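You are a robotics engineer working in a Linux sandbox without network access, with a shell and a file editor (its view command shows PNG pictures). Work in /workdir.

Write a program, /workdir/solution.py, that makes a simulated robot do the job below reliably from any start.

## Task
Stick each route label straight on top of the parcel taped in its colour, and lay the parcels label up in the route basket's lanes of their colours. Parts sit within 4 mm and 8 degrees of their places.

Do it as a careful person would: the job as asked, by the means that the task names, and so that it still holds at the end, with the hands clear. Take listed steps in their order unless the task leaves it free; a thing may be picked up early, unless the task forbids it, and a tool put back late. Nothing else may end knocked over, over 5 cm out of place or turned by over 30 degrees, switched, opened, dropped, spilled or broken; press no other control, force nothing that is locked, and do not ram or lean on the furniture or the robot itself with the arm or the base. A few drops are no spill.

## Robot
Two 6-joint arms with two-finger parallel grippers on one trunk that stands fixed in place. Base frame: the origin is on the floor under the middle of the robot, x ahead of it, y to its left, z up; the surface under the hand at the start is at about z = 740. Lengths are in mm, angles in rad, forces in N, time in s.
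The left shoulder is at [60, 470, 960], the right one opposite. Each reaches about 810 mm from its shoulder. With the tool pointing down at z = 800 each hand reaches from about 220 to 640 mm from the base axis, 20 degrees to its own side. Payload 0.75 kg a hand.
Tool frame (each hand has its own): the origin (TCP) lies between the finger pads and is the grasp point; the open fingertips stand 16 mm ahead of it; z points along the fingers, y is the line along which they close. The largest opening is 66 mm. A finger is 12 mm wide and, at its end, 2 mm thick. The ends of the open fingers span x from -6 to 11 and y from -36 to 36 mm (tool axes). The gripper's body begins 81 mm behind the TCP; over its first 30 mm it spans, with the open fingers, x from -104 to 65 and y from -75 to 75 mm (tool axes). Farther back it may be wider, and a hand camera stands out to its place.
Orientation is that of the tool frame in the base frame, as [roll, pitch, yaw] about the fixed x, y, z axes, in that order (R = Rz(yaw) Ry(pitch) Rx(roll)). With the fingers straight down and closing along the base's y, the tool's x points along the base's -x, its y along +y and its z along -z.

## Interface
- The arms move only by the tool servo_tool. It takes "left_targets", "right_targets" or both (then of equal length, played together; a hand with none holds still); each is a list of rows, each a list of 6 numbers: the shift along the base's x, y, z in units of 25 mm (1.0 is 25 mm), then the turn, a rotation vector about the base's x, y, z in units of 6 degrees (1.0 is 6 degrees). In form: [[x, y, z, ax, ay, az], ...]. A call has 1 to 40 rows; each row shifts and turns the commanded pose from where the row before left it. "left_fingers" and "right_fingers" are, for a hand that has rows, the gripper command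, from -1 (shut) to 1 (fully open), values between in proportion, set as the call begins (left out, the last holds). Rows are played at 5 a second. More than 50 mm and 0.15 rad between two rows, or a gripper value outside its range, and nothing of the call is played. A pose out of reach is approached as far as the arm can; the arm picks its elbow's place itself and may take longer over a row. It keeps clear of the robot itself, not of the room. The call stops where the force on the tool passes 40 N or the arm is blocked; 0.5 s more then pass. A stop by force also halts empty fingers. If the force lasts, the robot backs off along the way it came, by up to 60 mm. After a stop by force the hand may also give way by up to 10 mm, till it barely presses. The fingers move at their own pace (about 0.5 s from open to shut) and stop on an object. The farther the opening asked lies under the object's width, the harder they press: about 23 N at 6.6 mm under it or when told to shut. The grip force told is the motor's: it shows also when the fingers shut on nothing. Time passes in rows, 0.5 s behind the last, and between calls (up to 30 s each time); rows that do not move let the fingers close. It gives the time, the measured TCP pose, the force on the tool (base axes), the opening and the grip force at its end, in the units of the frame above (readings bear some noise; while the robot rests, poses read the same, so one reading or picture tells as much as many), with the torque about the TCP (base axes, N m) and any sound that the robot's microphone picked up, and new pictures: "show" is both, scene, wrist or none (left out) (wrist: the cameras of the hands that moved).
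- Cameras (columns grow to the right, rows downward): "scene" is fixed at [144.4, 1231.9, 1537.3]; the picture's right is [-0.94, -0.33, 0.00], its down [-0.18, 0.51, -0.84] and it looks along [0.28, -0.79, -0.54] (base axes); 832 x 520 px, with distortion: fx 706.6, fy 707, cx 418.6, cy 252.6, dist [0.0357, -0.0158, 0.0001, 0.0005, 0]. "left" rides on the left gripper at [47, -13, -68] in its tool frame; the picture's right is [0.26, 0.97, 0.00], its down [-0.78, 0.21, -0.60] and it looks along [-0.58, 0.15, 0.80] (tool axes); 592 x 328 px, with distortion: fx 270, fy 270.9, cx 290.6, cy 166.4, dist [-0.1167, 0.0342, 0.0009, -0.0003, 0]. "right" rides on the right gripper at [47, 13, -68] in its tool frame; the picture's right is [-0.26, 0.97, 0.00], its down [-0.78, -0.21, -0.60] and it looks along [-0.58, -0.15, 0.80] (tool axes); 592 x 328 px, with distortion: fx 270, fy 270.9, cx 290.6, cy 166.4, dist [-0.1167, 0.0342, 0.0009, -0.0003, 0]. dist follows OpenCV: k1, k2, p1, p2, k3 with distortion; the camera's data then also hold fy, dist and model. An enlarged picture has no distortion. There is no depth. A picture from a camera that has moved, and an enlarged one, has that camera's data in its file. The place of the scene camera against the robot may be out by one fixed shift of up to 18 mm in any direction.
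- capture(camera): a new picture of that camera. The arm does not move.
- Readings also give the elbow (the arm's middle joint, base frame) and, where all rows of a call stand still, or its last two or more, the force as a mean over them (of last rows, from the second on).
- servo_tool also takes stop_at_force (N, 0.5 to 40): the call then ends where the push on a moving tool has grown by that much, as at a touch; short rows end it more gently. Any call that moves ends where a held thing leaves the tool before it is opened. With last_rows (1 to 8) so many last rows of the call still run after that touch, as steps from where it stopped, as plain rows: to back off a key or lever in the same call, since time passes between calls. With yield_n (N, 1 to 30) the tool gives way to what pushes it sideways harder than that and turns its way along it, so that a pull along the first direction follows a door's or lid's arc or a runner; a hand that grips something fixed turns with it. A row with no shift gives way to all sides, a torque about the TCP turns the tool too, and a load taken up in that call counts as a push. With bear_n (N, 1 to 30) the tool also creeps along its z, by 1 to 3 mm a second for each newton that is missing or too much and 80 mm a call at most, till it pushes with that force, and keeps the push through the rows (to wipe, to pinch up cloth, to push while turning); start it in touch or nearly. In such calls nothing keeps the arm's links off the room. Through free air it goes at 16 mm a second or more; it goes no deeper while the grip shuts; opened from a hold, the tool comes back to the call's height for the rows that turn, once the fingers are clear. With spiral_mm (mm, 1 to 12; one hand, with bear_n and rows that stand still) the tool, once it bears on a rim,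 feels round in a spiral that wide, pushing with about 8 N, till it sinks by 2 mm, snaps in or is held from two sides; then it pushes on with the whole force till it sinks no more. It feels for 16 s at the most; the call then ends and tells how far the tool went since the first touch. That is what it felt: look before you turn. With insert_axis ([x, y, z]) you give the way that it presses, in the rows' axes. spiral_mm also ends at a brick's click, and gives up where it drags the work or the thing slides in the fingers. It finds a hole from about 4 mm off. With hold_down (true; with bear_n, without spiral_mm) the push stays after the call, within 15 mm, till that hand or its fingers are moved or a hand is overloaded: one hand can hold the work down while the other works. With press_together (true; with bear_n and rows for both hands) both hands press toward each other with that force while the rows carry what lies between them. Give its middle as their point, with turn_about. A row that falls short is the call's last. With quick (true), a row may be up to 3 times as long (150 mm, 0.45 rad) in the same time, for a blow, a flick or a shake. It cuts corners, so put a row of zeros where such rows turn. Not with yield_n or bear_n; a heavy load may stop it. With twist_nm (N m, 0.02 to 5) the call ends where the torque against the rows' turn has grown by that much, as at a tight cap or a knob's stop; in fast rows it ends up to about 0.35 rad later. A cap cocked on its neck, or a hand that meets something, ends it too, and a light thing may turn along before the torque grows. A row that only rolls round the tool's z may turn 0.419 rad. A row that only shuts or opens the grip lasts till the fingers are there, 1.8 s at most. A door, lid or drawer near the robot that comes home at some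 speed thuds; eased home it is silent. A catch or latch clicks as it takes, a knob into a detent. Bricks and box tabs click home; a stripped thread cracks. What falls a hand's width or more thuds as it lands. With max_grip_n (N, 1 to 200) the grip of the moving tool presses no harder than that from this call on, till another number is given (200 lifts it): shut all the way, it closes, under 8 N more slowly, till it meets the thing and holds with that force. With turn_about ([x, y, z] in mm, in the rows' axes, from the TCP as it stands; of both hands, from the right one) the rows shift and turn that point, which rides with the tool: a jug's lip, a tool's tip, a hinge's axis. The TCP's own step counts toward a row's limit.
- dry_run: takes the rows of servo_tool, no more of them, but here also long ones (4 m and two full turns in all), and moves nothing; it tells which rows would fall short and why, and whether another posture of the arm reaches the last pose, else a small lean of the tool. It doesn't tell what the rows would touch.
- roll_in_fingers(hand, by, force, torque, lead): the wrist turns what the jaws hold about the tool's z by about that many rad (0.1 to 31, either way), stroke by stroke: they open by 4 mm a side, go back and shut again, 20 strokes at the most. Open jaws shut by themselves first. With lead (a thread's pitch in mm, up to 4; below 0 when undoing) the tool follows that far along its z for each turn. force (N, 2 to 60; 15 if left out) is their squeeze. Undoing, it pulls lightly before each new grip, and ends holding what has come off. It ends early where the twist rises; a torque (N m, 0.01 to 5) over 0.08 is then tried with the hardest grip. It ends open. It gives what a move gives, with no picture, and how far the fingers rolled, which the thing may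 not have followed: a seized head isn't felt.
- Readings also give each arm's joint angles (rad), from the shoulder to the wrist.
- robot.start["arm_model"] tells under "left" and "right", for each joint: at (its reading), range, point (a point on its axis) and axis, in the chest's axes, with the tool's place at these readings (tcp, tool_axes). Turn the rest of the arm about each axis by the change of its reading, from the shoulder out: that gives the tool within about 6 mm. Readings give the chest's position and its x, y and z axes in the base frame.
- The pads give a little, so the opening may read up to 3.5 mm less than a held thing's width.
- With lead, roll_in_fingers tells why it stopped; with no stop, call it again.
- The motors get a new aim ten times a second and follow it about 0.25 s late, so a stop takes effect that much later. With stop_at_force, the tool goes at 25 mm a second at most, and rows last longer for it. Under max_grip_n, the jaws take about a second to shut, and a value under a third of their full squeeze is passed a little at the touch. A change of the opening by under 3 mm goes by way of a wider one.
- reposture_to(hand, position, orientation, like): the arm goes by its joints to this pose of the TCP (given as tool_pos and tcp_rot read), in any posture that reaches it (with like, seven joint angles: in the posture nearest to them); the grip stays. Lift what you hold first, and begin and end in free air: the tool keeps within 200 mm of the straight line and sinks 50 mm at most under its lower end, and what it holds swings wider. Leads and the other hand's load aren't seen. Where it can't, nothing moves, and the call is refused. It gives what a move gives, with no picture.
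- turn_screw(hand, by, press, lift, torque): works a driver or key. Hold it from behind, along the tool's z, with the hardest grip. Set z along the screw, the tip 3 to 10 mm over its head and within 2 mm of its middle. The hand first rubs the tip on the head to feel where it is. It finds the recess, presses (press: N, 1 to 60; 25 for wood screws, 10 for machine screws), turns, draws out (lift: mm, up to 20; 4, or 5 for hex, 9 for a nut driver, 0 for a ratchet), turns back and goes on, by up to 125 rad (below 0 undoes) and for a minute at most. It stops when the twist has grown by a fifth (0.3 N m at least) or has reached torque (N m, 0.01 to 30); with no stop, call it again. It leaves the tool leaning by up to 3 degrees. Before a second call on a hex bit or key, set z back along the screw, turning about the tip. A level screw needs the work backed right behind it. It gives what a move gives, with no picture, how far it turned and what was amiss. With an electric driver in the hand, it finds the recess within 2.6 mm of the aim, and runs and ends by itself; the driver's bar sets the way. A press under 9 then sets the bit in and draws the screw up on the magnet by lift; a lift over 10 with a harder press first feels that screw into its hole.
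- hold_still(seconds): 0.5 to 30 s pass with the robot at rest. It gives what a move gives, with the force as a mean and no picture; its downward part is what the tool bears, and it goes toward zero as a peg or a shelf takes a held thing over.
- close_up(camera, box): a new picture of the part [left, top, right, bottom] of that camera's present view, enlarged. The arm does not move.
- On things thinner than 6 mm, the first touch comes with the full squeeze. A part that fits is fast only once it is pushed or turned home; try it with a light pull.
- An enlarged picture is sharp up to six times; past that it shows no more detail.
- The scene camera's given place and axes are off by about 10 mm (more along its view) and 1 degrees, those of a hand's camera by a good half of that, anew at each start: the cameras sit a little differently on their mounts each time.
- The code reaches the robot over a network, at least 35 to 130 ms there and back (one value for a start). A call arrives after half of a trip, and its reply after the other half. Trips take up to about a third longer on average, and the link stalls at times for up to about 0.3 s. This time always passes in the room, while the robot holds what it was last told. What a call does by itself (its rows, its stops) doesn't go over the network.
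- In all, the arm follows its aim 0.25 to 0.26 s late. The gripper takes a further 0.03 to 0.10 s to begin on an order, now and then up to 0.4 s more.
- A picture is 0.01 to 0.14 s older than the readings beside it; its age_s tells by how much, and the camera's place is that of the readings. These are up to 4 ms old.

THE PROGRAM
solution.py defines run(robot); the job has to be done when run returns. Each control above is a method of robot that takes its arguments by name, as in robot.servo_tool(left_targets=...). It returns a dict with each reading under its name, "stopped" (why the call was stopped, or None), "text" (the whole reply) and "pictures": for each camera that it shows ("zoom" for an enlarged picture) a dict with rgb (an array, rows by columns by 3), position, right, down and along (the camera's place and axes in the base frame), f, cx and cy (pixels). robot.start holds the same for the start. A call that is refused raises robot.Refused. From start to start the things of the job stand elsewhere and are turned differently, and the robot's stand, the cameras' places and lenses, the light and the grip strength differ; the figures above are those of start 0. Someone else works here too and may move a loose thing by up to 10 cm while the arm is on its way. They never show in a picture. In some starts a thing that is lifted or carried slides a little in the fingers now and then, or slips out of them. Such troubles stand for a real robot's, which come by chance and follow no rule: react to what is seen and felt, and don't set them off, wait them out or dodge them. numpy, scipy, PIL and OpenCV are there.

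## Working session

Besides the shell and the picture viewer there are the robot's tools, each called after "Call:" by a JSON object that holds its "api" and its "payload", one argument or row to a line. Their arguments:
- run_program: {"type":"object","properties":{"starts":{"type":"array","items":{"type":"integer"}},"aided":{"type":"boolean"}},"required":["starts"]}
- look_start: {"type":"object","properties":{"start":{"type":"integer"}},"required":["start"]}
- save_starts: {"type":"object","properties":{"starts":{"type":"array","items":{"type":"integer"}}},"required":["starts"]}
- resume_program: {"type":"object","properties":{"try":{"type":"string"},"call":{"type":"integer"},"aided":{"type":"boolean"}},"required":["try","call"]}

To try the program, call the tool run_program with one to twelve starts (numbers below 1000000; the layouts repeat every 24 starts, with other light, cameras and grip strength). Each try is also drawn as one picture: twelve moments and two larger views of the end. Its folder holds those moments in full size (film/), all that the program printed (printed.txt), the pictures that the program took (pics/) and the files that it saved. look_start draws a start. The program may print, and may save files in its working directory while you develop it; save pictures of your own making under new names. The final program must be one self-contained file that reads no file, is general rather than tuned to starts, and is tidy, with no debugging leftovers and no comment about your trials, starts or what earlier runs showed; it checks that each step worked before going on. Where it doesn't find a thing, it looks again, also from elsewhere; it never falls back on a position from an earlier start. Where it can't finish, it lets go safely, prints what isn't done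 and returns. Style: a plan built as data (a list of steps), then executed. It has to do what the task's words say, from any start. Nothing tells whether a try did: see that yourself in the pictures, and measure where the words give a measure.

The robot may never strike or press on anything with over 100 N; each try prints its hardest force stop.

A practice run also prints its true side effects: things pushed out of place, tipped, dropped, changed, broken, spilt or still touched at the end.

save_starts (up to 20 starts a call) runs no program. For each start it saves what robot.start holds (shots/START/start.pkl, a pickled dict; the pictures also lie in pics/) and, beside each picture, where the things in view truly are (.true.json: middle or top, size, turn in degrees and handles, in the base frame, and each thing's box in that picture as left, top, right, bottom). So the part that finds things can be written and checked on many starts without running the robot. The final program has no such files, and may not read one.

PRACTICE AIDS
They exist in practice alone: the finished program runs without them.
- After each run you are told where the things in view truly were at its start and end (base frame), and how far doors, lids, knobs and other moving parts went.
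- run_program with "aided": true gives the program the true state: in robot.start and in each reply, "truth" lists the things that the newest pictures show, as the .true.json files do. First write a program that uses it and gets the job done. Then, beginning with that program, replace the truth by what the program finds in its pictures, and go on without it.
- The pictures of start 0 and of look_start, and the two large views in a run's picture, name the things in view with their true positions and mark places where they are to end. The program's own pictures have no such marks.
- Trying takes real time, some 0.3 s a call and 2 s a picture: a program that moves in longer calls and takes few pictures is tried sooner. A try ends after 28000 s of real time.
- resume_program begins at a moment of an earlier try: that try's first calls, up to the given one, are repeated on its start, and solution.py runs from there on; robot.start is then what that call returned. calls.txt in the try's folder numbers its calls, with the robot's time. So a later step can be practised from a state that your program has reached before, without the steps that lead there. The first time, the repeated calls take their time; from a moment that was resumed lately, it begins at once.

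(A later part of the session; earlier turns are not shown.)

```bash
cd /workdir; cat src/d_find.py src/e_hands.py
```

```text
# ---------------------------------------------------------------- finding things anywhere in a picture

def on_bench(point):
    return 150 < point[0] < 850 and abs(point[1]) < 800


def spread_of(points):
    """The middle, the long way (degrees) and the length of level points."""
    middle, sides, turn = cv2.minAreaRect(points[:, :2].astype(np.float32))
    return np.array(middle), turn + 90 * (sides[1] > sides[0]), max(sides)


def parcel_guesses(view, colour):
    level = TABLE + PARCELS[colour][2]
    for blob in view.blobs(colour):
        middle, yaw, length = spread_of(view.onto_level(blob, level))
        if on_bench(middle) and 35 < length < 230:
            yield make_parcel(colour, planar(*middle, level, yaw)), 36, np.arange(-30, 31, 7.5)


def labelled_guesses(view, parcel):
    """A label leaves too little of the tape to tell which way its parcel lies."""
    level = TABLE + PARCELS[parcel.name][2]
    for blob in view.blobs(parcel.name)[:6]:
        middle, _, length = spread_of(view.onto_level(blob, level))
        if on_bench(middle) and 15 < length < 120:
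            yield parcel.guessed_at(planar(*middle, level, 0)), 64, np.arange(0, 360, 10)


def basket_guesses(view):
    for blob in view.blobs("blue")[:2]:
        middle, yaw, length = spread_of(view.onto_level(blob, TABLE + 30))
        if on_bench(middle) and length > 200:
            for turn, end in itertools.product((90, -90), (1, -1)):
                pose = planar(*middle, TABLE, yaw + turn) @ frame((0, end * (length / 2 - 200), 0))
                yield make_basket(pose), 40, np.arange(-12, 13, 2)


def dispenser_guesses(view):
    """Rows of five evenly spaced spots, one of each colour."""
    spots = [np.array([view.onto_level(blob, TABLE + LINER).mean(0) for blob in view.blobs(colour)])
             for colour in PARCELS]
    if not all(len(found) for found in spots):
        return
    offsets, rows = np.arange(2, -3, -1) * LABEL_PITCH, []
    for a, b in itertools.permutations(np.vstack(spots), 2):
        if a[1] > b[1] and on_bench(a) and abs(np.linalg.norm(a - b) - 4 * LABEL_PITCH) < 24:
            misses = np.array([cdist(found, np.linspace(a, b, 5)).min(0) for found in spots])
            order = linear_sum_assignment(misses)
            pose = planar(*(a + b) / 2, np.degrees(np.arctan2(b[0] - a[0], a[1] - b[1])))
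            rows.append((misses[order].max(), pose @ frame((-np.mean(BAND[:2]), 0, 0)), offsets[order[1]]))
    for miss, pose, slots in sorted(rows, key=lambda row: row[0])[:3]:
        if miss < 16:
            yield make_dispenser(pose, dict(zip(PARCELS, slots))), 12, (-3, 0, 3)


def best_guess(view, guesses, others=()):
    """The guess that fits the picture best, if it fits well. The camera is left as it was."""
    fitted = []
    for thing, reach, turns in guesses:
        search(view, thing, reach, turns, others)
        seen_from = copy.copy(view)
        fit(seen_from, [thing], others)
        fit_anew(seen_from, [thing], others)
        if thing.match > 0.55 and thing.found >= 35 and thing.has_its_colours(seen_from, others):
            place = view.onto_level([seen_from.project(thing.at)[0]], thing.at[2])[0]
            thing.pose = shifted(thing.pose, place - thing.at)
            fitted.append(thing)
    return max(fitted, key=lambda thing: thing.match * thing.found, default=None)
# ---------------------------------------------------------------- cameras and hands

class Trouble(Exception):
    """A step did not work out. The plan is taken up again at it, or so many steps back."""

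    def __init__(self, reason, back=0):
        super().__init__(reason)
        self.back = back


class Eye:
    """A camera. error leads from its pose as read to its pose on the map of the bench."""

    def __init__(self, bench, name):
        self.bench, self.robot, self.name = bench, bench.robot, name
        self.error, self.lens = np.zeros(6), np.eye(4)
        self.doubt = np.array([10, 10, 10, 0.8, 0.8, 0.8])
        self.load = None

    @property
    def read(self):
        return frame(self.robot.start["pictures"]["scene"]["position"])

    @property
    def pose(self):
        return nudged(self.read, self.error)

    def view(self, part=None):
        """A new picture, or an enlarged part, placed on the map and with the arms masked out."""
        reply = (self.robot.capture(camera=self.name) if part is None
                 else self.robot.close_up(camera=self.name, box=part))
        view = View(reply["pictures"][self.name if part is None else "zoom"])
        view.mount = self.lens @ inverse(self.read) @ view.pose
        view.pose, view.pivot, view.doubt = self.pose @ view.mount, self.pose[:3, 3], self.doubt
        for hand in self.bench.hands:
            for hull in hand.hulls(fingers_only=hand is self):
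                view.hide(hull)
        return view

    def adopt(self, view):
        """Take over where a fitted picture says that the camera is."""
        self.error = between(self.read, view.pose @ inverse(view.mount))
        self.doubt = np.array([3, 3, 3, 0.2, 0.2, 0.2])


class Hand(Eye):
    """An arm with its gripper and camera. load is the thing it holds, at grasp in its frame."""
    LOST = np.array([14, 14, 10, 3, 3, 2.5])
    SURE = np.array([4, 4, 3, 1.2, 1.2, 1.2])
    LADEN = np.array([2, 2, 1.5, 0.3, 0.3, 0.4])

    def __init__(self, bench, name):
        super().__init__(bench, name)
        self.doubt, self.grasp, self.sure_at = self.LOST, np.eye(4), None
        self.errors = []             # poses as read, each with the error found there
        self.turning = np.zeros(7)    # the side to which each joint last turned

    def sense(self, what):
        return self.bench.reading[f"{self.name}_{what}"]

    @property
    def read(self):
        pose = frame(self.sense("tool_pos"))
        pose[:3, :3] = Rotation.from_euler("xyz", self.sense("tcp_rot")).as_matrix()
        return pose

    @property
    def width(self):
        return self.sense("width")

    @property
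    def joints(self):
        return np.array(self.sense("joint angles"))

    @property
    def has_parcel(self):
        return self.load is not None and self.load.name in PARCELS

    def hulls(self, fingers_only):
        """The convex parts of the hand and arm, as points on the map."""
        parts = [np.vstack([finger_section(self.width, side, back) for back in backs])
                 for side in (1, -1) for backs in ((0, 20, 45), (45, 55, 65, 75, 90))]
        if fingers_only:
            return [apply(self.pose, part) for part in parts]
        parts = [apply(self.pose, part) for part in parts + [solid_points(s, 80) for s in HAND_BODY]]
        joints = [shoulder(self.name) - 60 * UP, self.sense("elbow"), apply(self.pose, (0, 0, -200))]
        cube = solid_points(box((-38, 38), (-38, 38), (-38, 38)), 80)
        return parts + [np.vstack([cube + a, cube + b]) for a, b in zip(joints, joints[1:])]

    def calibrate(self):
        """Find how the camera sits on the hand from where it sees the fingers."""
        view = self.view()
        view.hidden[:] = 0
        view.image = smoothed(np.dstack([view.rgb.max(-1)] * 3))   # the dark blue basket turns light
        mount, fits = inverse(self.lens) @ view.mount, []
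        for depth in range(-12, 13, 4):
            fingers, trial = make_fingers(self.width), copy.copy(view)
            fingers.pose, trial.pose = shifted(inverse(mount), (0, 0, depth)), np.eye(4)
            search(trial, fingers, 18, [0], step=1.5)
            trial.pose, fingers.pose = inverse(fingers.pose), np.eye(4)
            trial.pivot, trial.doubt = trial.pose[:3, 3].copy(), np.array([30, 30, 30, 0.6, 0.6, 0.6])
            fit(trial, [fingers], reaches=(3, 2, 1.5, 1, 1))
            fits.append((fingers.found, fingers.match, trial.pose))
        _, match, pose = max(fits, key=lambda entry: entry[0])
        if match > 0.7:
            self.lens = pose @ inverse(mount)
        return match > 0.7

    def view(self, part=None):
        near = self.sure_at is not None and apart(self.sure_at, self.read) < 80
        self.doubt = self.LADEN if self.has_parcel else self.SURE if near else self.LOST
        return super().view(part)

    def adopt(self, view):
        super().adopt(view)
        self.sure_at = self.read
        if not self.has_parcel:
            self.errors.append((self.sure_at, self.error))
        self.carry()

    def recall(self, goal):
        """Take the error that the hand had when it was nearest to a pose."""
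        goal = nudged(goal, -self.error)
        if self.errors and apart(self.sure_at, goal) > 60:
            self.sure_at, self.error = min(self.errors[::-1], key=lambda entry: apart(entry[0], goal) // 25)

    def forget(self):
        """Fall back on the hand's usual error, and be unsure of it."""
        if self.errors:
            self.error = np.median([error for _, error in self.errors], axis=0)
        self.errors, self.sure_at = [], None
        self.carry()

    def carry(self):
        if self.load:
            self.load.pose = self.pose @ self.grasp

    def margin(self, pose, branch=1):
        """How far the joints stay from their limits at a pose of the map."""
        return joints_for(self.name, nudged(pose, -self.error), branch)[1]

    def easy_branch(self, pose):
        """The wrist's branch in which the last joint is nearer to its middle at a pose."""
        joints = joints_for(self.name, nudged(pose, -self.error), 1)[0]
        return 1 if joints is not None and abs(joints[6]) < np.pi / 2 else -1

    def body(self):
        """Points all over the hand and what it holds, in the tool frame."""
        held = [apply(self.grasp, solid_points(solid)) for solid in self.load.solids] if self.load else []
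        return np.vstack([hand_points(round(self.width)), *held])

    def servo(self, rows, **options):
        """Play rows of mm and degrees; tells whether they were cut short."""
        for first in range(0, len(rows), 40):
            targets = (np.array(rows[first:first + 40]) / (25, 25, 25, 6, 6, 6)).tolist()
            self.bench.reading = self.robot.servo_tool(**{f"{self.name}_targets": targets}, **options)
            self.carry()
            if self.bench.reading["stopped"]:
                return True
        return False

    def lead(self, joints):
        """How far the command has to run ahead of the tool to overcome the joints' friction."""
        pose = pose_for(self.name, joints)
        lever = np.linalg.norm(pose[:2, 3] - 100 * pose[:2, 2] - shoulder(self.name)[:2])
        friction = np.array([4, 0.023 * lever, 0, 7.5, 4, 3, 3.5]) / 1000
        return between(pose, pose_for(self.name, joints + friction * self.turning))

    def rows_along(self, poses, pace):
        """The rows that lead straight from each pose to the next, at pace mm a row."""
        def joints_at(pose, otherwise):
            joints = joints_for(self.name, nudged(pose, -self.error), np.sign(self.joints[5]))[0]
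            return otherwise if joints is None else joints

        rows, joints = [], joints_at(poses[0], self.joints)
        lead = self.lead(joints)
        for a, b in zip(poses, poses[1:]):
            step, count = between(a, b), int(apart(a, b) / pace) + 1
            for k in range(1, count + 1):
                following = joints_at(nudged(a, step * k / count), joints)
                self.turning = np.clip(self.turning + (following - joints) / 0.001, -1, 1)
                joints, before, lead = following, lead, self.lead(following)
                rows.append(step / count + lead - before)
        return np.array(rows)

    def move(self, *poses, pace=24.0, **options):
        """Go straight through the poses; tells whether it was cut short."""
        return self.servo(self.rows_along([self.pose, *poses], pace), **options)

    def follow(self, poses):
        """Step from pose to pose, each time making up for where the last step ended."""
        for a, b in zip(poses, poses[1:]):
            rows = self.rows_along([a, b], 3)
            self.servo(rows + 0.6 * np.clip(between(self.pose, a), -4, 4) / len(rows))

    def reach(self, *poses, pace=24.0, within=2.0):
        """Move, then make up for what the soft joints fell short."""
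        for attempt in range(3):
            stopped = self.move(*poses, pace=pace)
            poses, rest = poses[-1:], between(self.pose, poses[-1])
            allowed = 10 if pace < 20 else 25 if attempt else np.inf
            if stopped or np.linalg.norm(rest[:3]) > allowed:
                raise Trouble(f"the {self.name} hand was held up on its way")
            if np.linalg.norm(rest[:3]) < within and np.linalg.norm(rest[3:]) < within:
                return

    def settle(self, goal, within):
        """Hop sideways till the tool is over or under a pose. Each hop ends on the way down,
        so that the joints' friction is the same each time."""
        for _ in range(4):
            miss = between(self.pose, goal) * (1, 1, 0, 0, 0, 1)
            if np.linalg.norm(miss) < within:
                return
            there = nudged(self.pose, 0.65 * miss)
            self.move(shifted(there, UP * 15), there, pace=5)

    def rise(self, height, pace=12.0):
        self.move(shifted(self.pose, UP * height), pace=pace)

    def set_width(self, width, rows=3):
        self.servo([np.zeros(6)] * rows, **{f"{self.name}_fingers": float(np.clip(width / 33 - 1, -1, 1))})

    def way_is_free(self, goal, branch):
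        """Whether the straight way to a pose is clear of things and smooth for the joints."""
        step, joints, body = between(self.pose, goal), self.joints, self.body()
        if np.linalg.norm(step[3:]) > 150:
            return False
        count = int(apart(self.pose, goal) / 20) + 1
        obstacles = self.bench.obstacles(self.load)
        needed = min(20, *(clearance(apply(end, body), obstacles) - 1 for end in (self.pose, goal)))
        for k in range(1, count + 1):
            pose = nudged(self.pose, step * k / count)
            following, margin = joints_for(self.name, nudged(pose, -self.error), branch)
            if (margin < 0 or np.abs(following - joints).max() > 0.4
                    or clearance(apply(pose, body), obstacles) < needed):
                return False
            joints = following
        return True

    def raised(self, pose, above):
        """The pose, lifted till hand and load are that far above the tallest thing."""
        lowest = apply(pose, self.body())[:, 2].min()
        return shifted(pose, UP * max(0, TABLE + SIGN + above - lowest))

    def drawn_in(self, pose, branch):
        """The pose, drawn toward the shoulder as far as it lies out of reach."""
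        inward = unit((shoulder(self.name) - pose[:3, 3]) * (1, 1, 0))
        poses = (shifted(pose, inward * way) for way in range(0, 121, 5))
        return next((nearer for nearer in poses if self.margin(nearer, branch) > 0.02), pose)

    def travel(self, goal, branch=1, within=4.0):
        """Go to a pose: straight if the way is free, else over the top of everything."""
        free = self.way_is_free(self.drawn_in(goal, branch), branch)
        self.recall(goal)
        high, higher, goal = (self.drawn_in(pose, branch)
                              for pose in (self.raised(goal, 25), self.raised(goal, 60), goal))
        if not free:
            self.clear(25)
            if not self.way_is_free(high, branch):
                self.clear(60)
                self.reposture(higher, branch)
            if apart(high, goal) > 15:
                self.reach(high, within=15)
        self.reach(goal, within=within)

    def clear(self, above):
        """Rise till hand and load are that far above the tallest thing."""
        height = self.raised(self.pose, above)[2, 3] - self.pose[2, 3]
        if height > 5:
            self.rise(height, pace=20)

    def reposture(self, pose, branch, splits=2):
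        """Go to a pose by the joints, in stages if the robot finds no direct way."""
        joints = joints_for(self.name, nudged(pose, -self.error), branch)[0]
        if joints is None:
            raise Trouble(f"a place is out of the {self.name} hand's reach")
        goal, turning = pose_for(self.name, joints), np.sign(joints - self.joints)
        try:
            self.bench.reading = self.robot.reposture_to(
                hand=self.name, position=goal[:3, 3].tolist(), like=joints.tolist(),
                orientation=Rotation.from_matrix(goal[:3, :3]).as_euler("xyz").tolist())
        except self.robot.Refused:
            if not splits:
                raise
            middle = (joints + self.joints) / 2
            self.reposture(self.raised(pose_for(self.name, middle), 80), np.sign(middle[5]), splits - 1)
            self.reposture(pose, branch, splits - 1)
        self.turning = turning
        self.carry()


# ---------------------------------------------------------------- the map of the bench

ROBOT = Thing("robot", np.eye(4), solids=[box((-200, 188), (-700, 700), (600, 845)),
                                          box((0, 120), (410, 530), (800, 1200)),
                                          box((0, 120), (-530, -410), (800, 1200))])
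TILTS = [np.array(turn) for turn in itertools.product((0, -3, 3), repeat=3)]


class Bench:
    """Where everything is, kept up to date from the pictures."""

    def __init__(self, robot):
        self.robot, self.reading, self.things, self.anchored = robot, robot.start, {}, False
        self.missing, self.last_view = set(), None
        self.scene = Eye(self, "scene")
        self.hands = self.left, self.right = Hand(self, "left"), Hand(self, "right")

    def other(self, hand):
        return self.left if hand is self.right else self.right

    def standing(self):
        return [thing for thing in self.things.values() if all(thing is not hand.load for hand in self.hands)]

    def obstacles(self, *besides):
        """What a hand has to keep clear of. A leaflet leans behind the basket."""
        things = [ROBOT, *(thing for thing in self.standing() if thing not in besides)]
        if "basket" in self.things:
            behind = frame(self.things["basket"].at + (95, 0, 0), (0, 22, 0))
            things.append(Thing("leaflet", behind, solids=[box((0, 200), (-400, 300), (-50, 290))]))
        return things

    def register(self, eye, view):
        """Fit the camera to the things of the map; gives those that are seen in their places,
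        and those that are plainly not."""
        loads = [hand.load for hand in self.hands if hand.load]
        things = [thing for thing in self.standing()
                  if view.shows(view.project(thing.outline(view, loads)[0])[0]).sum() >= 15]
        trial, reaches = copy.copy(view), (5, 3.5, 2.5, 2, 2)
        if things and view.doubt[0] > 5:
            pivot = frame(view.pivot)
            together = Thing("all", pivot, [moved([t.edges], inverse(pivot) @ t.pose) for t in things])
            search(view, together, 40 if self.anchored else 60, TILTS if eye is not self.scene else [0], loads, step=5)
            trial.pose = pivot @ inverse(together.pose) @ view.pose
            trial.pivot = (trial.pose @ inverse(view.mount))[:3, 3]
            reaches = (12, 9, 7, *reaches)
        before = [thing.pose for thing in things]
        fit(trial, things, loads, reaches)
        for thing, pose in zip(things, before):
            thing.pose = pose
        seen = [thing for thing in things if thing.fits]
        if sum(thing.found for thing in seen) < (35 if view.doubt[0] > 5 else 25):
            return [], []
        view.pose, view.pivot = trial.pose, trial.pivot
        fit(view, seen, loads + [thing for thing in things if thing not in seen], (3.5, 2.5, 2, 2))
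        return seen, [thing for thing in things if thing.sought > 45 and thing.match < 0.3]

    def guesses(self, view, name):
        """Where a thing may be in a picture: about its last place first, then by its colour."""
        known = self.things.get(name)
        if known:
            for reach in (36, 120):
                yield [(known.guessed_at(known.pose), reach, np.arange(-3, 4) * (7.5 if name in PARCELS else 3))]
        if name in PARCELS:
            yield labelled_guesses(view, known) if known and known.covered else parcel_guesses(view, name)
        else:
            yield basket_guesses(view) if name == "basket" else dispenser_guesses(view)

    def look(self, eye, *names, part=None):
        """Take a picture and update the map from it; gives the named things that were not seen."""
        view = eye.view(part)
        if eye is not self.scene and eye.has_parcel:
            self.check_load(eye, view)
        seen, absent = self.register(eye, view)
        if eye is self.scene:
            names = [*names, *(thing.name for thing in absent if thing.name not in names)]
        for name in names:
            if self.things.get(name) in seen:
                continue
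            for guesses in self.guesses(view, name):
                thing = best_guess(view, guesses, seen)
                if thing:
                    self.things[name] = thing
                    seen.append(thing)
                    break
        if any(thing.doubt[0] > KNOWN[0] for thing in seen):
            fit(view, seen, [hand.load for hand in self.hands if hand.load])
        for thing in seen:
            thing.doubt = np.minimum(thing.doubt, KNOWN)
        if seen:
            eye.adopt(view)
        if len(seen) > 1 and eye is not self.scene and not self.anchored:
            self.anchor(-eye.error[:3] * (1, 1, 0), eye)
        self.last_view, self.last_seen = view, seen
        self.missing = (self.missing | set(names)) - {thing.name for thing in seen}
        return [name for name in names if self.things.get(name) not in seen]

    def remake(self, thing):
        """Put a new shape of a thing on the map."""
        thing.doubt = KNOWN
        self.things[thing.name] = thing

    def anchor(self, shift, hand):
        """Shift the map, which came from the far scene camera, to where a hand finds things."""
        for thing in self.things.values():
            thing.pose = shifted(thing.pose, shift)
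        for eye in (self.scene, hand):
            eye.error[:3] += shift
        for other in self.hands:
            other.errors = [(other.sure_at, other.error)] * (other is hand)
        self.anchored = True

    def see(self, eye, *names):
        """Look, and make sure that these things are about where the map has them."""
        before = [self.things[name].pose for name in names]
        anchored, missed = self.anchored, self.look(eye, *names)
        if missed:
            raise Trouble(f"the {eye.name} camera does not see the {missed[0]} where it was")
        for name, pose in zip(names, before):
            if anchored and np.linalg.norm(between(pose, self.things[name].pose)) > 18:
                raise Trouble(f"the {name} has been moved")
        return self.last_view

    def check_load(self, hand, view):
        """Measure how a parcel sits in the fingers."""
        parcel, still = copy.copy(hand.load), copy.copy(view)
        still.doubt, parcel.doubt = np.zeros(6), np.array([5, 5, 4, 3, 3, 3.0])
        fit(still, [parcel])
        if parcel.match > 0.5:
            hand.grasp = inverse(hand.pose) @ parcel.pose
            hand.carry()
        return parcel.match > 0.5
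```

```bash
cd /workdir; sed -n 1,330p src/f_job.py
```

```text
# ---------------------------------------------------------------- poses of the hands

PINCH_PITCH, PINCH_DEPTH = 38.0, 12.0   # the fingers' slope, and how far they go onto a tab
PRESS_AT, PRESS_LEAN = 28.0, -30.0      # where along a label it is first pressed, leaning away
HANGING, TOUCHING, FLAT = (10, 10, 8, 4, 4, 4), (6, 6, 1.5, 3, 6, 4), (8, 8, 0, 0, 0, 6)   # doubts about a label
ABOUT = planar(0, 0, 0, 180)            # a parcel end for end
SIDEWAYS = -1                           # the wrist's branch with the fingers closing up and down


def fingertips(at, heading=0.0, lean=0.0):
    return pointing(at, heading, lean) @ frame((0, 0, -TIP))


def pinching(at, swing, back=0.0):
    """The right tool in a label's frame, its fingertips at a point (or that far back from it),
    pointing along the label and down, swung about the closing line."""
    return (pointing(at, 0, 90 - PINCH_PITCH) @ frame(turn=(0, 0, 90)) @ frame(turn=(0, swing, 0))
            @ frame((0, 0, -TIP - back)))


def at_tab(swing, back=0.0):
    return pinching((PINCH_DEPTH - LABEL[0] / 2, 0, 0), swing, back)


def hanging(slope, x):
    """A label sloping down toward its band, with the point x of its middle line at the origin."""
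    return frame(turn=(0, slope, 0)) @ frame((-x, 0, 0))


def hovering(gap, slope):
    """A sloping label in its parcel's frame, the far end that far above its place."""
    return frame((LABEL[0] / 2 + 0.5, 0, gap)) @ hanging(slope, LABEL[0] / 2)


def laying(height, swing):
    """The right tool in a parcel's frame, that high above it, the label's far end in its place."""
    free = LABEL[0] - PINCH_DEPTH
    return pinching((LABEL[0] / 2 + 1.5 - np.sqrt(free ** 2 - height ** 2), 0, height), swing)


def misfit(pose):
    """How far a pose is from the origin, either way round: in mm, or in twos of degrees."""
    return max(np.hypot(pose[0, 3], pose[1, 3]), abs(wrap(yaw_of(pose), 180)) / 2)


Carry = collections.namedtuple("Carry", "cost hand grasp opening goal")


def approach(colour, hand, grasp):
    """Which hand comes at a parcel, and with its camera over which end."""
    return colour, hand.name, grasp[0, 0] > 0


@functools.lru_cache(maxsize=None)
def grasps(depth):
    """Ways to hold a parcel across its width: the tool in its frame, and how awkward that is."""
    ways = [(lean + 0.7 * offset, planar(0, 0, 0, end) @ fingertips((-offset, 0, -depth), 0, lean)
             @ frame(turn=(0, 0, flip)))
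            for lean, offset, end, flip in itertools.product(range(0, 46, 5), (0, 15, 32), (0, 180), (0, 180))]
    return sorted(ways, key=lambda way: way[0])


MIDDLE = np.array([420, 120])   # where both hands reach well
ASIDE = {"left": pointing((60, 780, 1020), 90), "right": pointing((60, -780, 1020), -90)}
PARKED = {"left": pointing((330, 400, 980), 0), "right": planar(340, -300, 940, -5) @ pinching((0, 0, 0), 0)}
LOOKOUTS = {"left": [pointing((x, y, 990), heading, -10) for x, y, heading in
                     ((400, 330, -90), (540, 430, -90), (400, 380, 90), (500, 230, -90), (300, 250, -90))],
            "right": [pointing((x, y, 990), heading, -10) for x, y, heading in
                      ((520, -350, 90), (380, -330, 90), (500, -250, 90))]}


# ---------------------------------------------------------------- the job

class Job(Bench):
    def __init__(self, robot):
        super().__init__(robot)
        self.known_bench = None     # an outline that is sure to lie within the bench
        self.taken_from = None      # where the parcel in the hand stood
        self.swing = self.slot = 0  # how the right hand holds its label, and where it lay
        self.station = None         # where the parcel that is being labelled should stand
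        self.stuck = {}             # how each label lies on its parcel
        self.failed = collections.Counter()   # how often each approach has come to nothing

    # ---- finding things

    def survey(self):
        """Calibrate the hands' cameras and find everything."""
        for hand in self.hands:
            if not hand.calibrate():
                hand.travel(LOOKOUTS[hand.name][0], within=10)
                if not hand.calibrate():
                    raise Trouble(f"the {hand.name} camera does not make out its fingers")
        self.find("basket", "dispenser", *PARCELS)
        self.left.travel(self.overlook(), within=10)
        self.see(self.left, "basket")
        self.things["basket"].doubt = FIRM
        corners = np.vstack([apply(thing.pose, solid_points(solid, 999))
                             for thing in self.things.values() for solid in thing.solids])
        self.known_bench = cv2.convexHull(corners[:, :2].astype(np.float32))

    def overlook(self):
        """A pose of the left hand from which it sees the basket's lanes and sign."""
        basket = self.things["basket"].at
        poses = [pointing(basket + (-back, 40, 220), 0, lean) for back, lean in
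                 ((0, -20), (30, -15), (50, -8), (70, 0), (100, 5), (130, 10))]
        return next((pose for pose in poses if self.left.margin(pose) > 0.15), poses[-1])

    def find(self, *names):
        """Look for things from one place after another till each has been seen."""
        for eye, part in self.viewpoints():
            names = self.look(eye, *names, part=part)
            if not names:
                return
        raise Trouble("not found: " + ", ".join(names))

    def viewpoints(self):
        yield self.scene, None
        free = [hand for hand in self.hands if not hand.load]
        for hand in self.hands:
            if hand in free:
                hand.travel(ASIDE[hand.name], within=10)
            else:
                self.park(hand)
        whole = View(self.robot.start["pictures"]["scene"])
        for y in (-150, 400, 120):
            corners = solid_points(box((280, 660), (y - 230, y + 230), (TABLE, TABLE + 80)), 999)
            pixels = whole.project(corners)[0].clip(0, whole.size)
            yield self.scene, np.r_[pixels.min(0), pixels.max(0)].astype(int).tolist()
        for hand in sorted(free, key=lambda hand: (hand is self.left) == ("dispenser" in self.missing)):
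            hand.set_width(OPEN, 1)
            for pose in LOOKOUTS[hand.name]:
                if hand.margin(pose) > 0.05:
                    hand.travel(pose, within=10)
                    yield hand, None
            hand.travel(ASIDE[hand.name], within=10)

    def park(self, hand):
        """Take a hand out of the other one's way."""
        if SIDE[hand.name] * hand.pose[1, 3] < 280:
            hand.travel(PARKED[hand.name], SIDEWAYS if hand is self.right else 1, within=15)

    def recover(self):
        """After trouble, put back what the hands carry, take them clear, and look for
        whatever has been missed."""
        label = None if self.right.has_parcel else self.right.load
        if label and clearance(apply(self.left.pose, self.left.body()), [label]) < 50:
            self.right.move(shifted(self.right.pose, UP * 6), self.right.pose @ frame((0, 0, -75)), pace=10)
        for hand in self.hands:
            if hand.has_parcel and hand.width < 35:
                lost, hand.load = hand.load, None
                lost.pose = planar(*lost.at[:2], TABLE + PARCELS[lost.name][2], yaw_of(lost.pose))
                self.missing.add(lost.name)
            if not hand.load:
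                hand.rise(20)
            hand.clear(25)
            if hand.has_parcel:
                self.put(hand, lambda: self.taken_from)
            if not hand.load:
                hand.set_width(OPEN, 1)
            hand.forget()
        for hand in self.hands:
            self.park(hand)
        self.find(*self.missing)

    # ---- choosing how to go about it

    def lane(self, colour):
        return self.things["basket"].pose @ frame((0, lane_offset(colour), FLOOR + PARCELS[colour][2]))

    def label(self, colour):
        dispenser = self.things["dispenser"]
        return dispenser.pose @ frame((0, dispenser.slots[colour], 0))

    def strain(self, hand, pose, width, obstacles, room, branch=1):
        """How hard a pose is for a hand: 0 with room to spare, infinite if it cannot be taken."""
        margin = min(hand.margin(shifted(pose, UP * rise), branch) for rise in (0, 55))
        if margin < 0.03:
            return np.inf
        gap = clearance(apply(pose, hand_points(width)), obstacles) - room
        return np.inf if gap < 0 else 200 * max(0, 0.25 - margin) + 2 * max(0, 3 - gap)

    def best_carry(self, colour, start, goals, hands, grips):
        """The cheapest way to take a parcel to one of the (cost, goal)s, with the first of the
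        (depth, opening)s that has room."""
        obstacles, best = self.obstacles(self.things[colour]), Carry(np.inf, None, None, None, None)
        for rank, (depth, opening) in enumerate(grips):
            for (awkward, grasp), hand, (cost, goal) in itertools.product(grasps(depth), hands, goals):
                cost += awkward + 15 * (hand is self.right) + 20 * rank
                cost += 50 * (self.failed[approach(colour, hand, grasp)] // 2)
                if cost < best.cost:
                    cost += self.strain(hand, start @ grasp, opening, obstacles, 2 * (opening == OPEN))
                if cost < best.cost:
                    cost += self.strain(hand, goal @ grasp, PARCELS[colour][1] + 4, obstacles, 0.5)
                if cost < best.cost:
                    best = Carry(cost, hand, grasp, opening, goal)
            if best.hand:
                break
        return best

    def best_fetch(self, colour, goal):
        return self.best_carry(colour, self.things[colour].pose, [(0, goal), (0, goal @ ABOUT)],
                               [hand for hand in self.hands if not hand.load], self.grips(colour, 22))

    def best_filing(self, colour, start):
        lane = self.lane(colour)
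        return self.best_carry(colour, start, [(0, lane), (25, lane @ ABOUT)], [self.left], self.grips(colour, 17))

    @staticmethod
    def grips(colour, deepest):
        """Depths and openings of the fingers at a parcel, for less and less room beside it."""
        narrow = PARCELS[colour][1] + 6
        return (deepest, OPEN), (12, OPEN), (14, narrow), (9, narrow)

    def best_swing(self, colour):
        """The swing at which the right hand gets at a label's tab most easily."""
        if colour not in self.things["dispenser"].slots:
            return self.swing
        obstacles = self.obstacles(self.things["dispenser"])
        return min((0, 10, 20, 30, -10, -20, 40), key=lambda swing: abs(swing) + self.strain(
            self.right, self.label(colour) @ at_tab(swing), 0, obstacles, 2, SIDEWAYS))

    def station_cost(self, colour, pose, swing):
        """How hard it is for both hands to label a parcel that stands at a pose."""
        parcel = self.things[colour]
        obstacles = self.obstacles(parcel)
        gap = clearance(apply(pose, solid_points(parcel.solids[0])), obstacles)
        cost = np.inf if gap < 12 else max(0, 30 - gap)
        easy = self.right.easy_branch(pose @ laying(8, swing))
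        for hand, tool, width, branch in (
                (self.right, laying(8, swing), 8, easy),
                (self.right, shifted(laying(8, swing), (-34, 0, 6)), 8, easy),
                (self.right, shifted(laying(8, swing), (-20, 0, 25)), 8, easy),
                (self.left, fingertips((-35, 0, 0)), 0, 1),
                (self.left, fingertips((PRESS_AT, 0, 0), 0, PRESS_LEAN), 0, 1)):
            if cost < np.inf:
                cost += self.strain(hand, pose @ tool, width, obstacles, 5, branch)
        return cost

    def best_station(self, colour):
        """The cheapest (cost, pose) for labelling a parcel: where it stands, or a free place
        among the things, which is sure to be on the bench."""
        parcel, swing = self.things[colour], self.best_swing(colour)
        poses = [parcel.pose, parcel.pose @ ABOUT]
        places = [(x, y) for x in range(280, 520, 20) for y in range(-60, 280, 20)
                  if cv2.pointPolygonTest(self.known_bench, (x, y), True) > 40]
        poses += [planar(x, y, parcel.at[2], yaw) for x, y in places for yaw in range(0, 106, 15)]
        costs = [self.station_cost(colour, pose, swing) + 0.15 * abs(wrap(yaw_of(pose) - 35))
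                 + 12 * (k > 1) for k, pose in enumerate(poses)]
        best = np.inf, None
        for k in np.argsort(costs)[:8]:
            if costs[k] < best[0]:
                cost = costs[k] + 0.3 * self.best_filing(colour, poses[k]).cost
                if k > 1:
                    cost += 0.3 * self.best_fetch(colour, poses[k]).cost
                best = min(best, (cost, poses[k]), key=lambda entry: entry[0])
        return best

    def order(self):
        """The colours, low parcels first, so that the fingers have room beside those in the
        lanes, but each only once there is room to label it."""
        ahead, order = copy.copy(self), []
        ahead.things = dict(self.things)
        while len(order) < len(PARCELS):
            waiting = sorted((c for c in PARCELS if c not in order), key=lambda c: PARCELS[c][2])
            best = np.inf, waiting[0]
            for rank, colour in enumerate(waiting):
                if 15 * (rank + 1) < best[0]:
                    best = min(best, (ahead.best_station(colour)[0] + 15 * rank, colour), key=lambda e: e[0])
            order.append(best[1])
            ahead.things[best[1]] = make_parcel(best[1], self.lane(best[1]))
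        return order

    # ---- moving parcels

    def pick(self, colour, carry):
        """Grip a parcel and lift it."""
        def gripping(height):
            return shifted(self.things[colour].pose @ carry.grasp, UP * height)

        hand, self.things[colour].doubt = carry.hand, KNOWN
        self.failed[approach(colour, hand, carry.grasp)] += 1
        hand.set_width(OPEN, 1)
        hand.travel(shifted(gripping(75), 25 * unit(gripping(0)[:3, 0] * (1, 1, 0))), within=8)
        self.see(hand, colour)
        hand.set_width(carry.opening, 1)
        for _ in range(3):
            hand.travel(gripping(32), within=3)
            self.see(hand, colour)
            if np.abs(between(hand.pose, gripping(0))[[0, 1, 5]]).max() < 5:
                break
        hand.settle(gripping(0), (carry.opening - PARCELS[colour][1]) / 5)
        hand.reach(gripping(0), pace=8, within=3.5)
        hand.set_width(0)
        if abs(hand.width - PARCELS[colour][1]) > 6:
            hand.set_width(carry.opening)
            raise Trouble(f"the fingers missed the {colour} parcel")
        hand.load, self.taken_from = self.things[colour], self.things[colour].pose
        hand.grasp = inverse(hand.pose) @ hand.load.pose
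        hand.rise(30)
        self.feel_load(hand)
        self.failed.clear()

    def feel_load(self, hand):
        if hand.width < 35:
            raise Trouble(f"the {hand.load.name} parcel slipped out")

    def put(self, hand, goal, within=4.0):
        """Set the held parcel down at goal(), let go and rise."""
        def holding(height):
            return shifted(goal() @ inverse(hand.grasp), UP * height)

        colour = hand.load.name
        hand.travel(holding(66))
        self.feel_load(hand)
        for height in (52, 24, 10):
            hand.reach(holding(height), pace=12, within=3)
            self.feel_load(hand)
            self.look(hand)
        hand.settle(holding(0), 2.5)
        hand.move(holding(-3.5), pace=3)
        self.look(hand)
        hand.settle(holding(0), within)
        self.feel_load(hand)
        hand.load.pose = planar(*hand.load.at[:2], goal()[2, 3], yaw_of(hand.load.pose))
        hand.load.doubt, hand.load = 2 * KNOWN, None
        hand.set_width(PARCELS[colour][1] + 5)
        hand.rise(55, pace=10)
        hand.set_width(OPEN)
        self.see(hand, colour)
```

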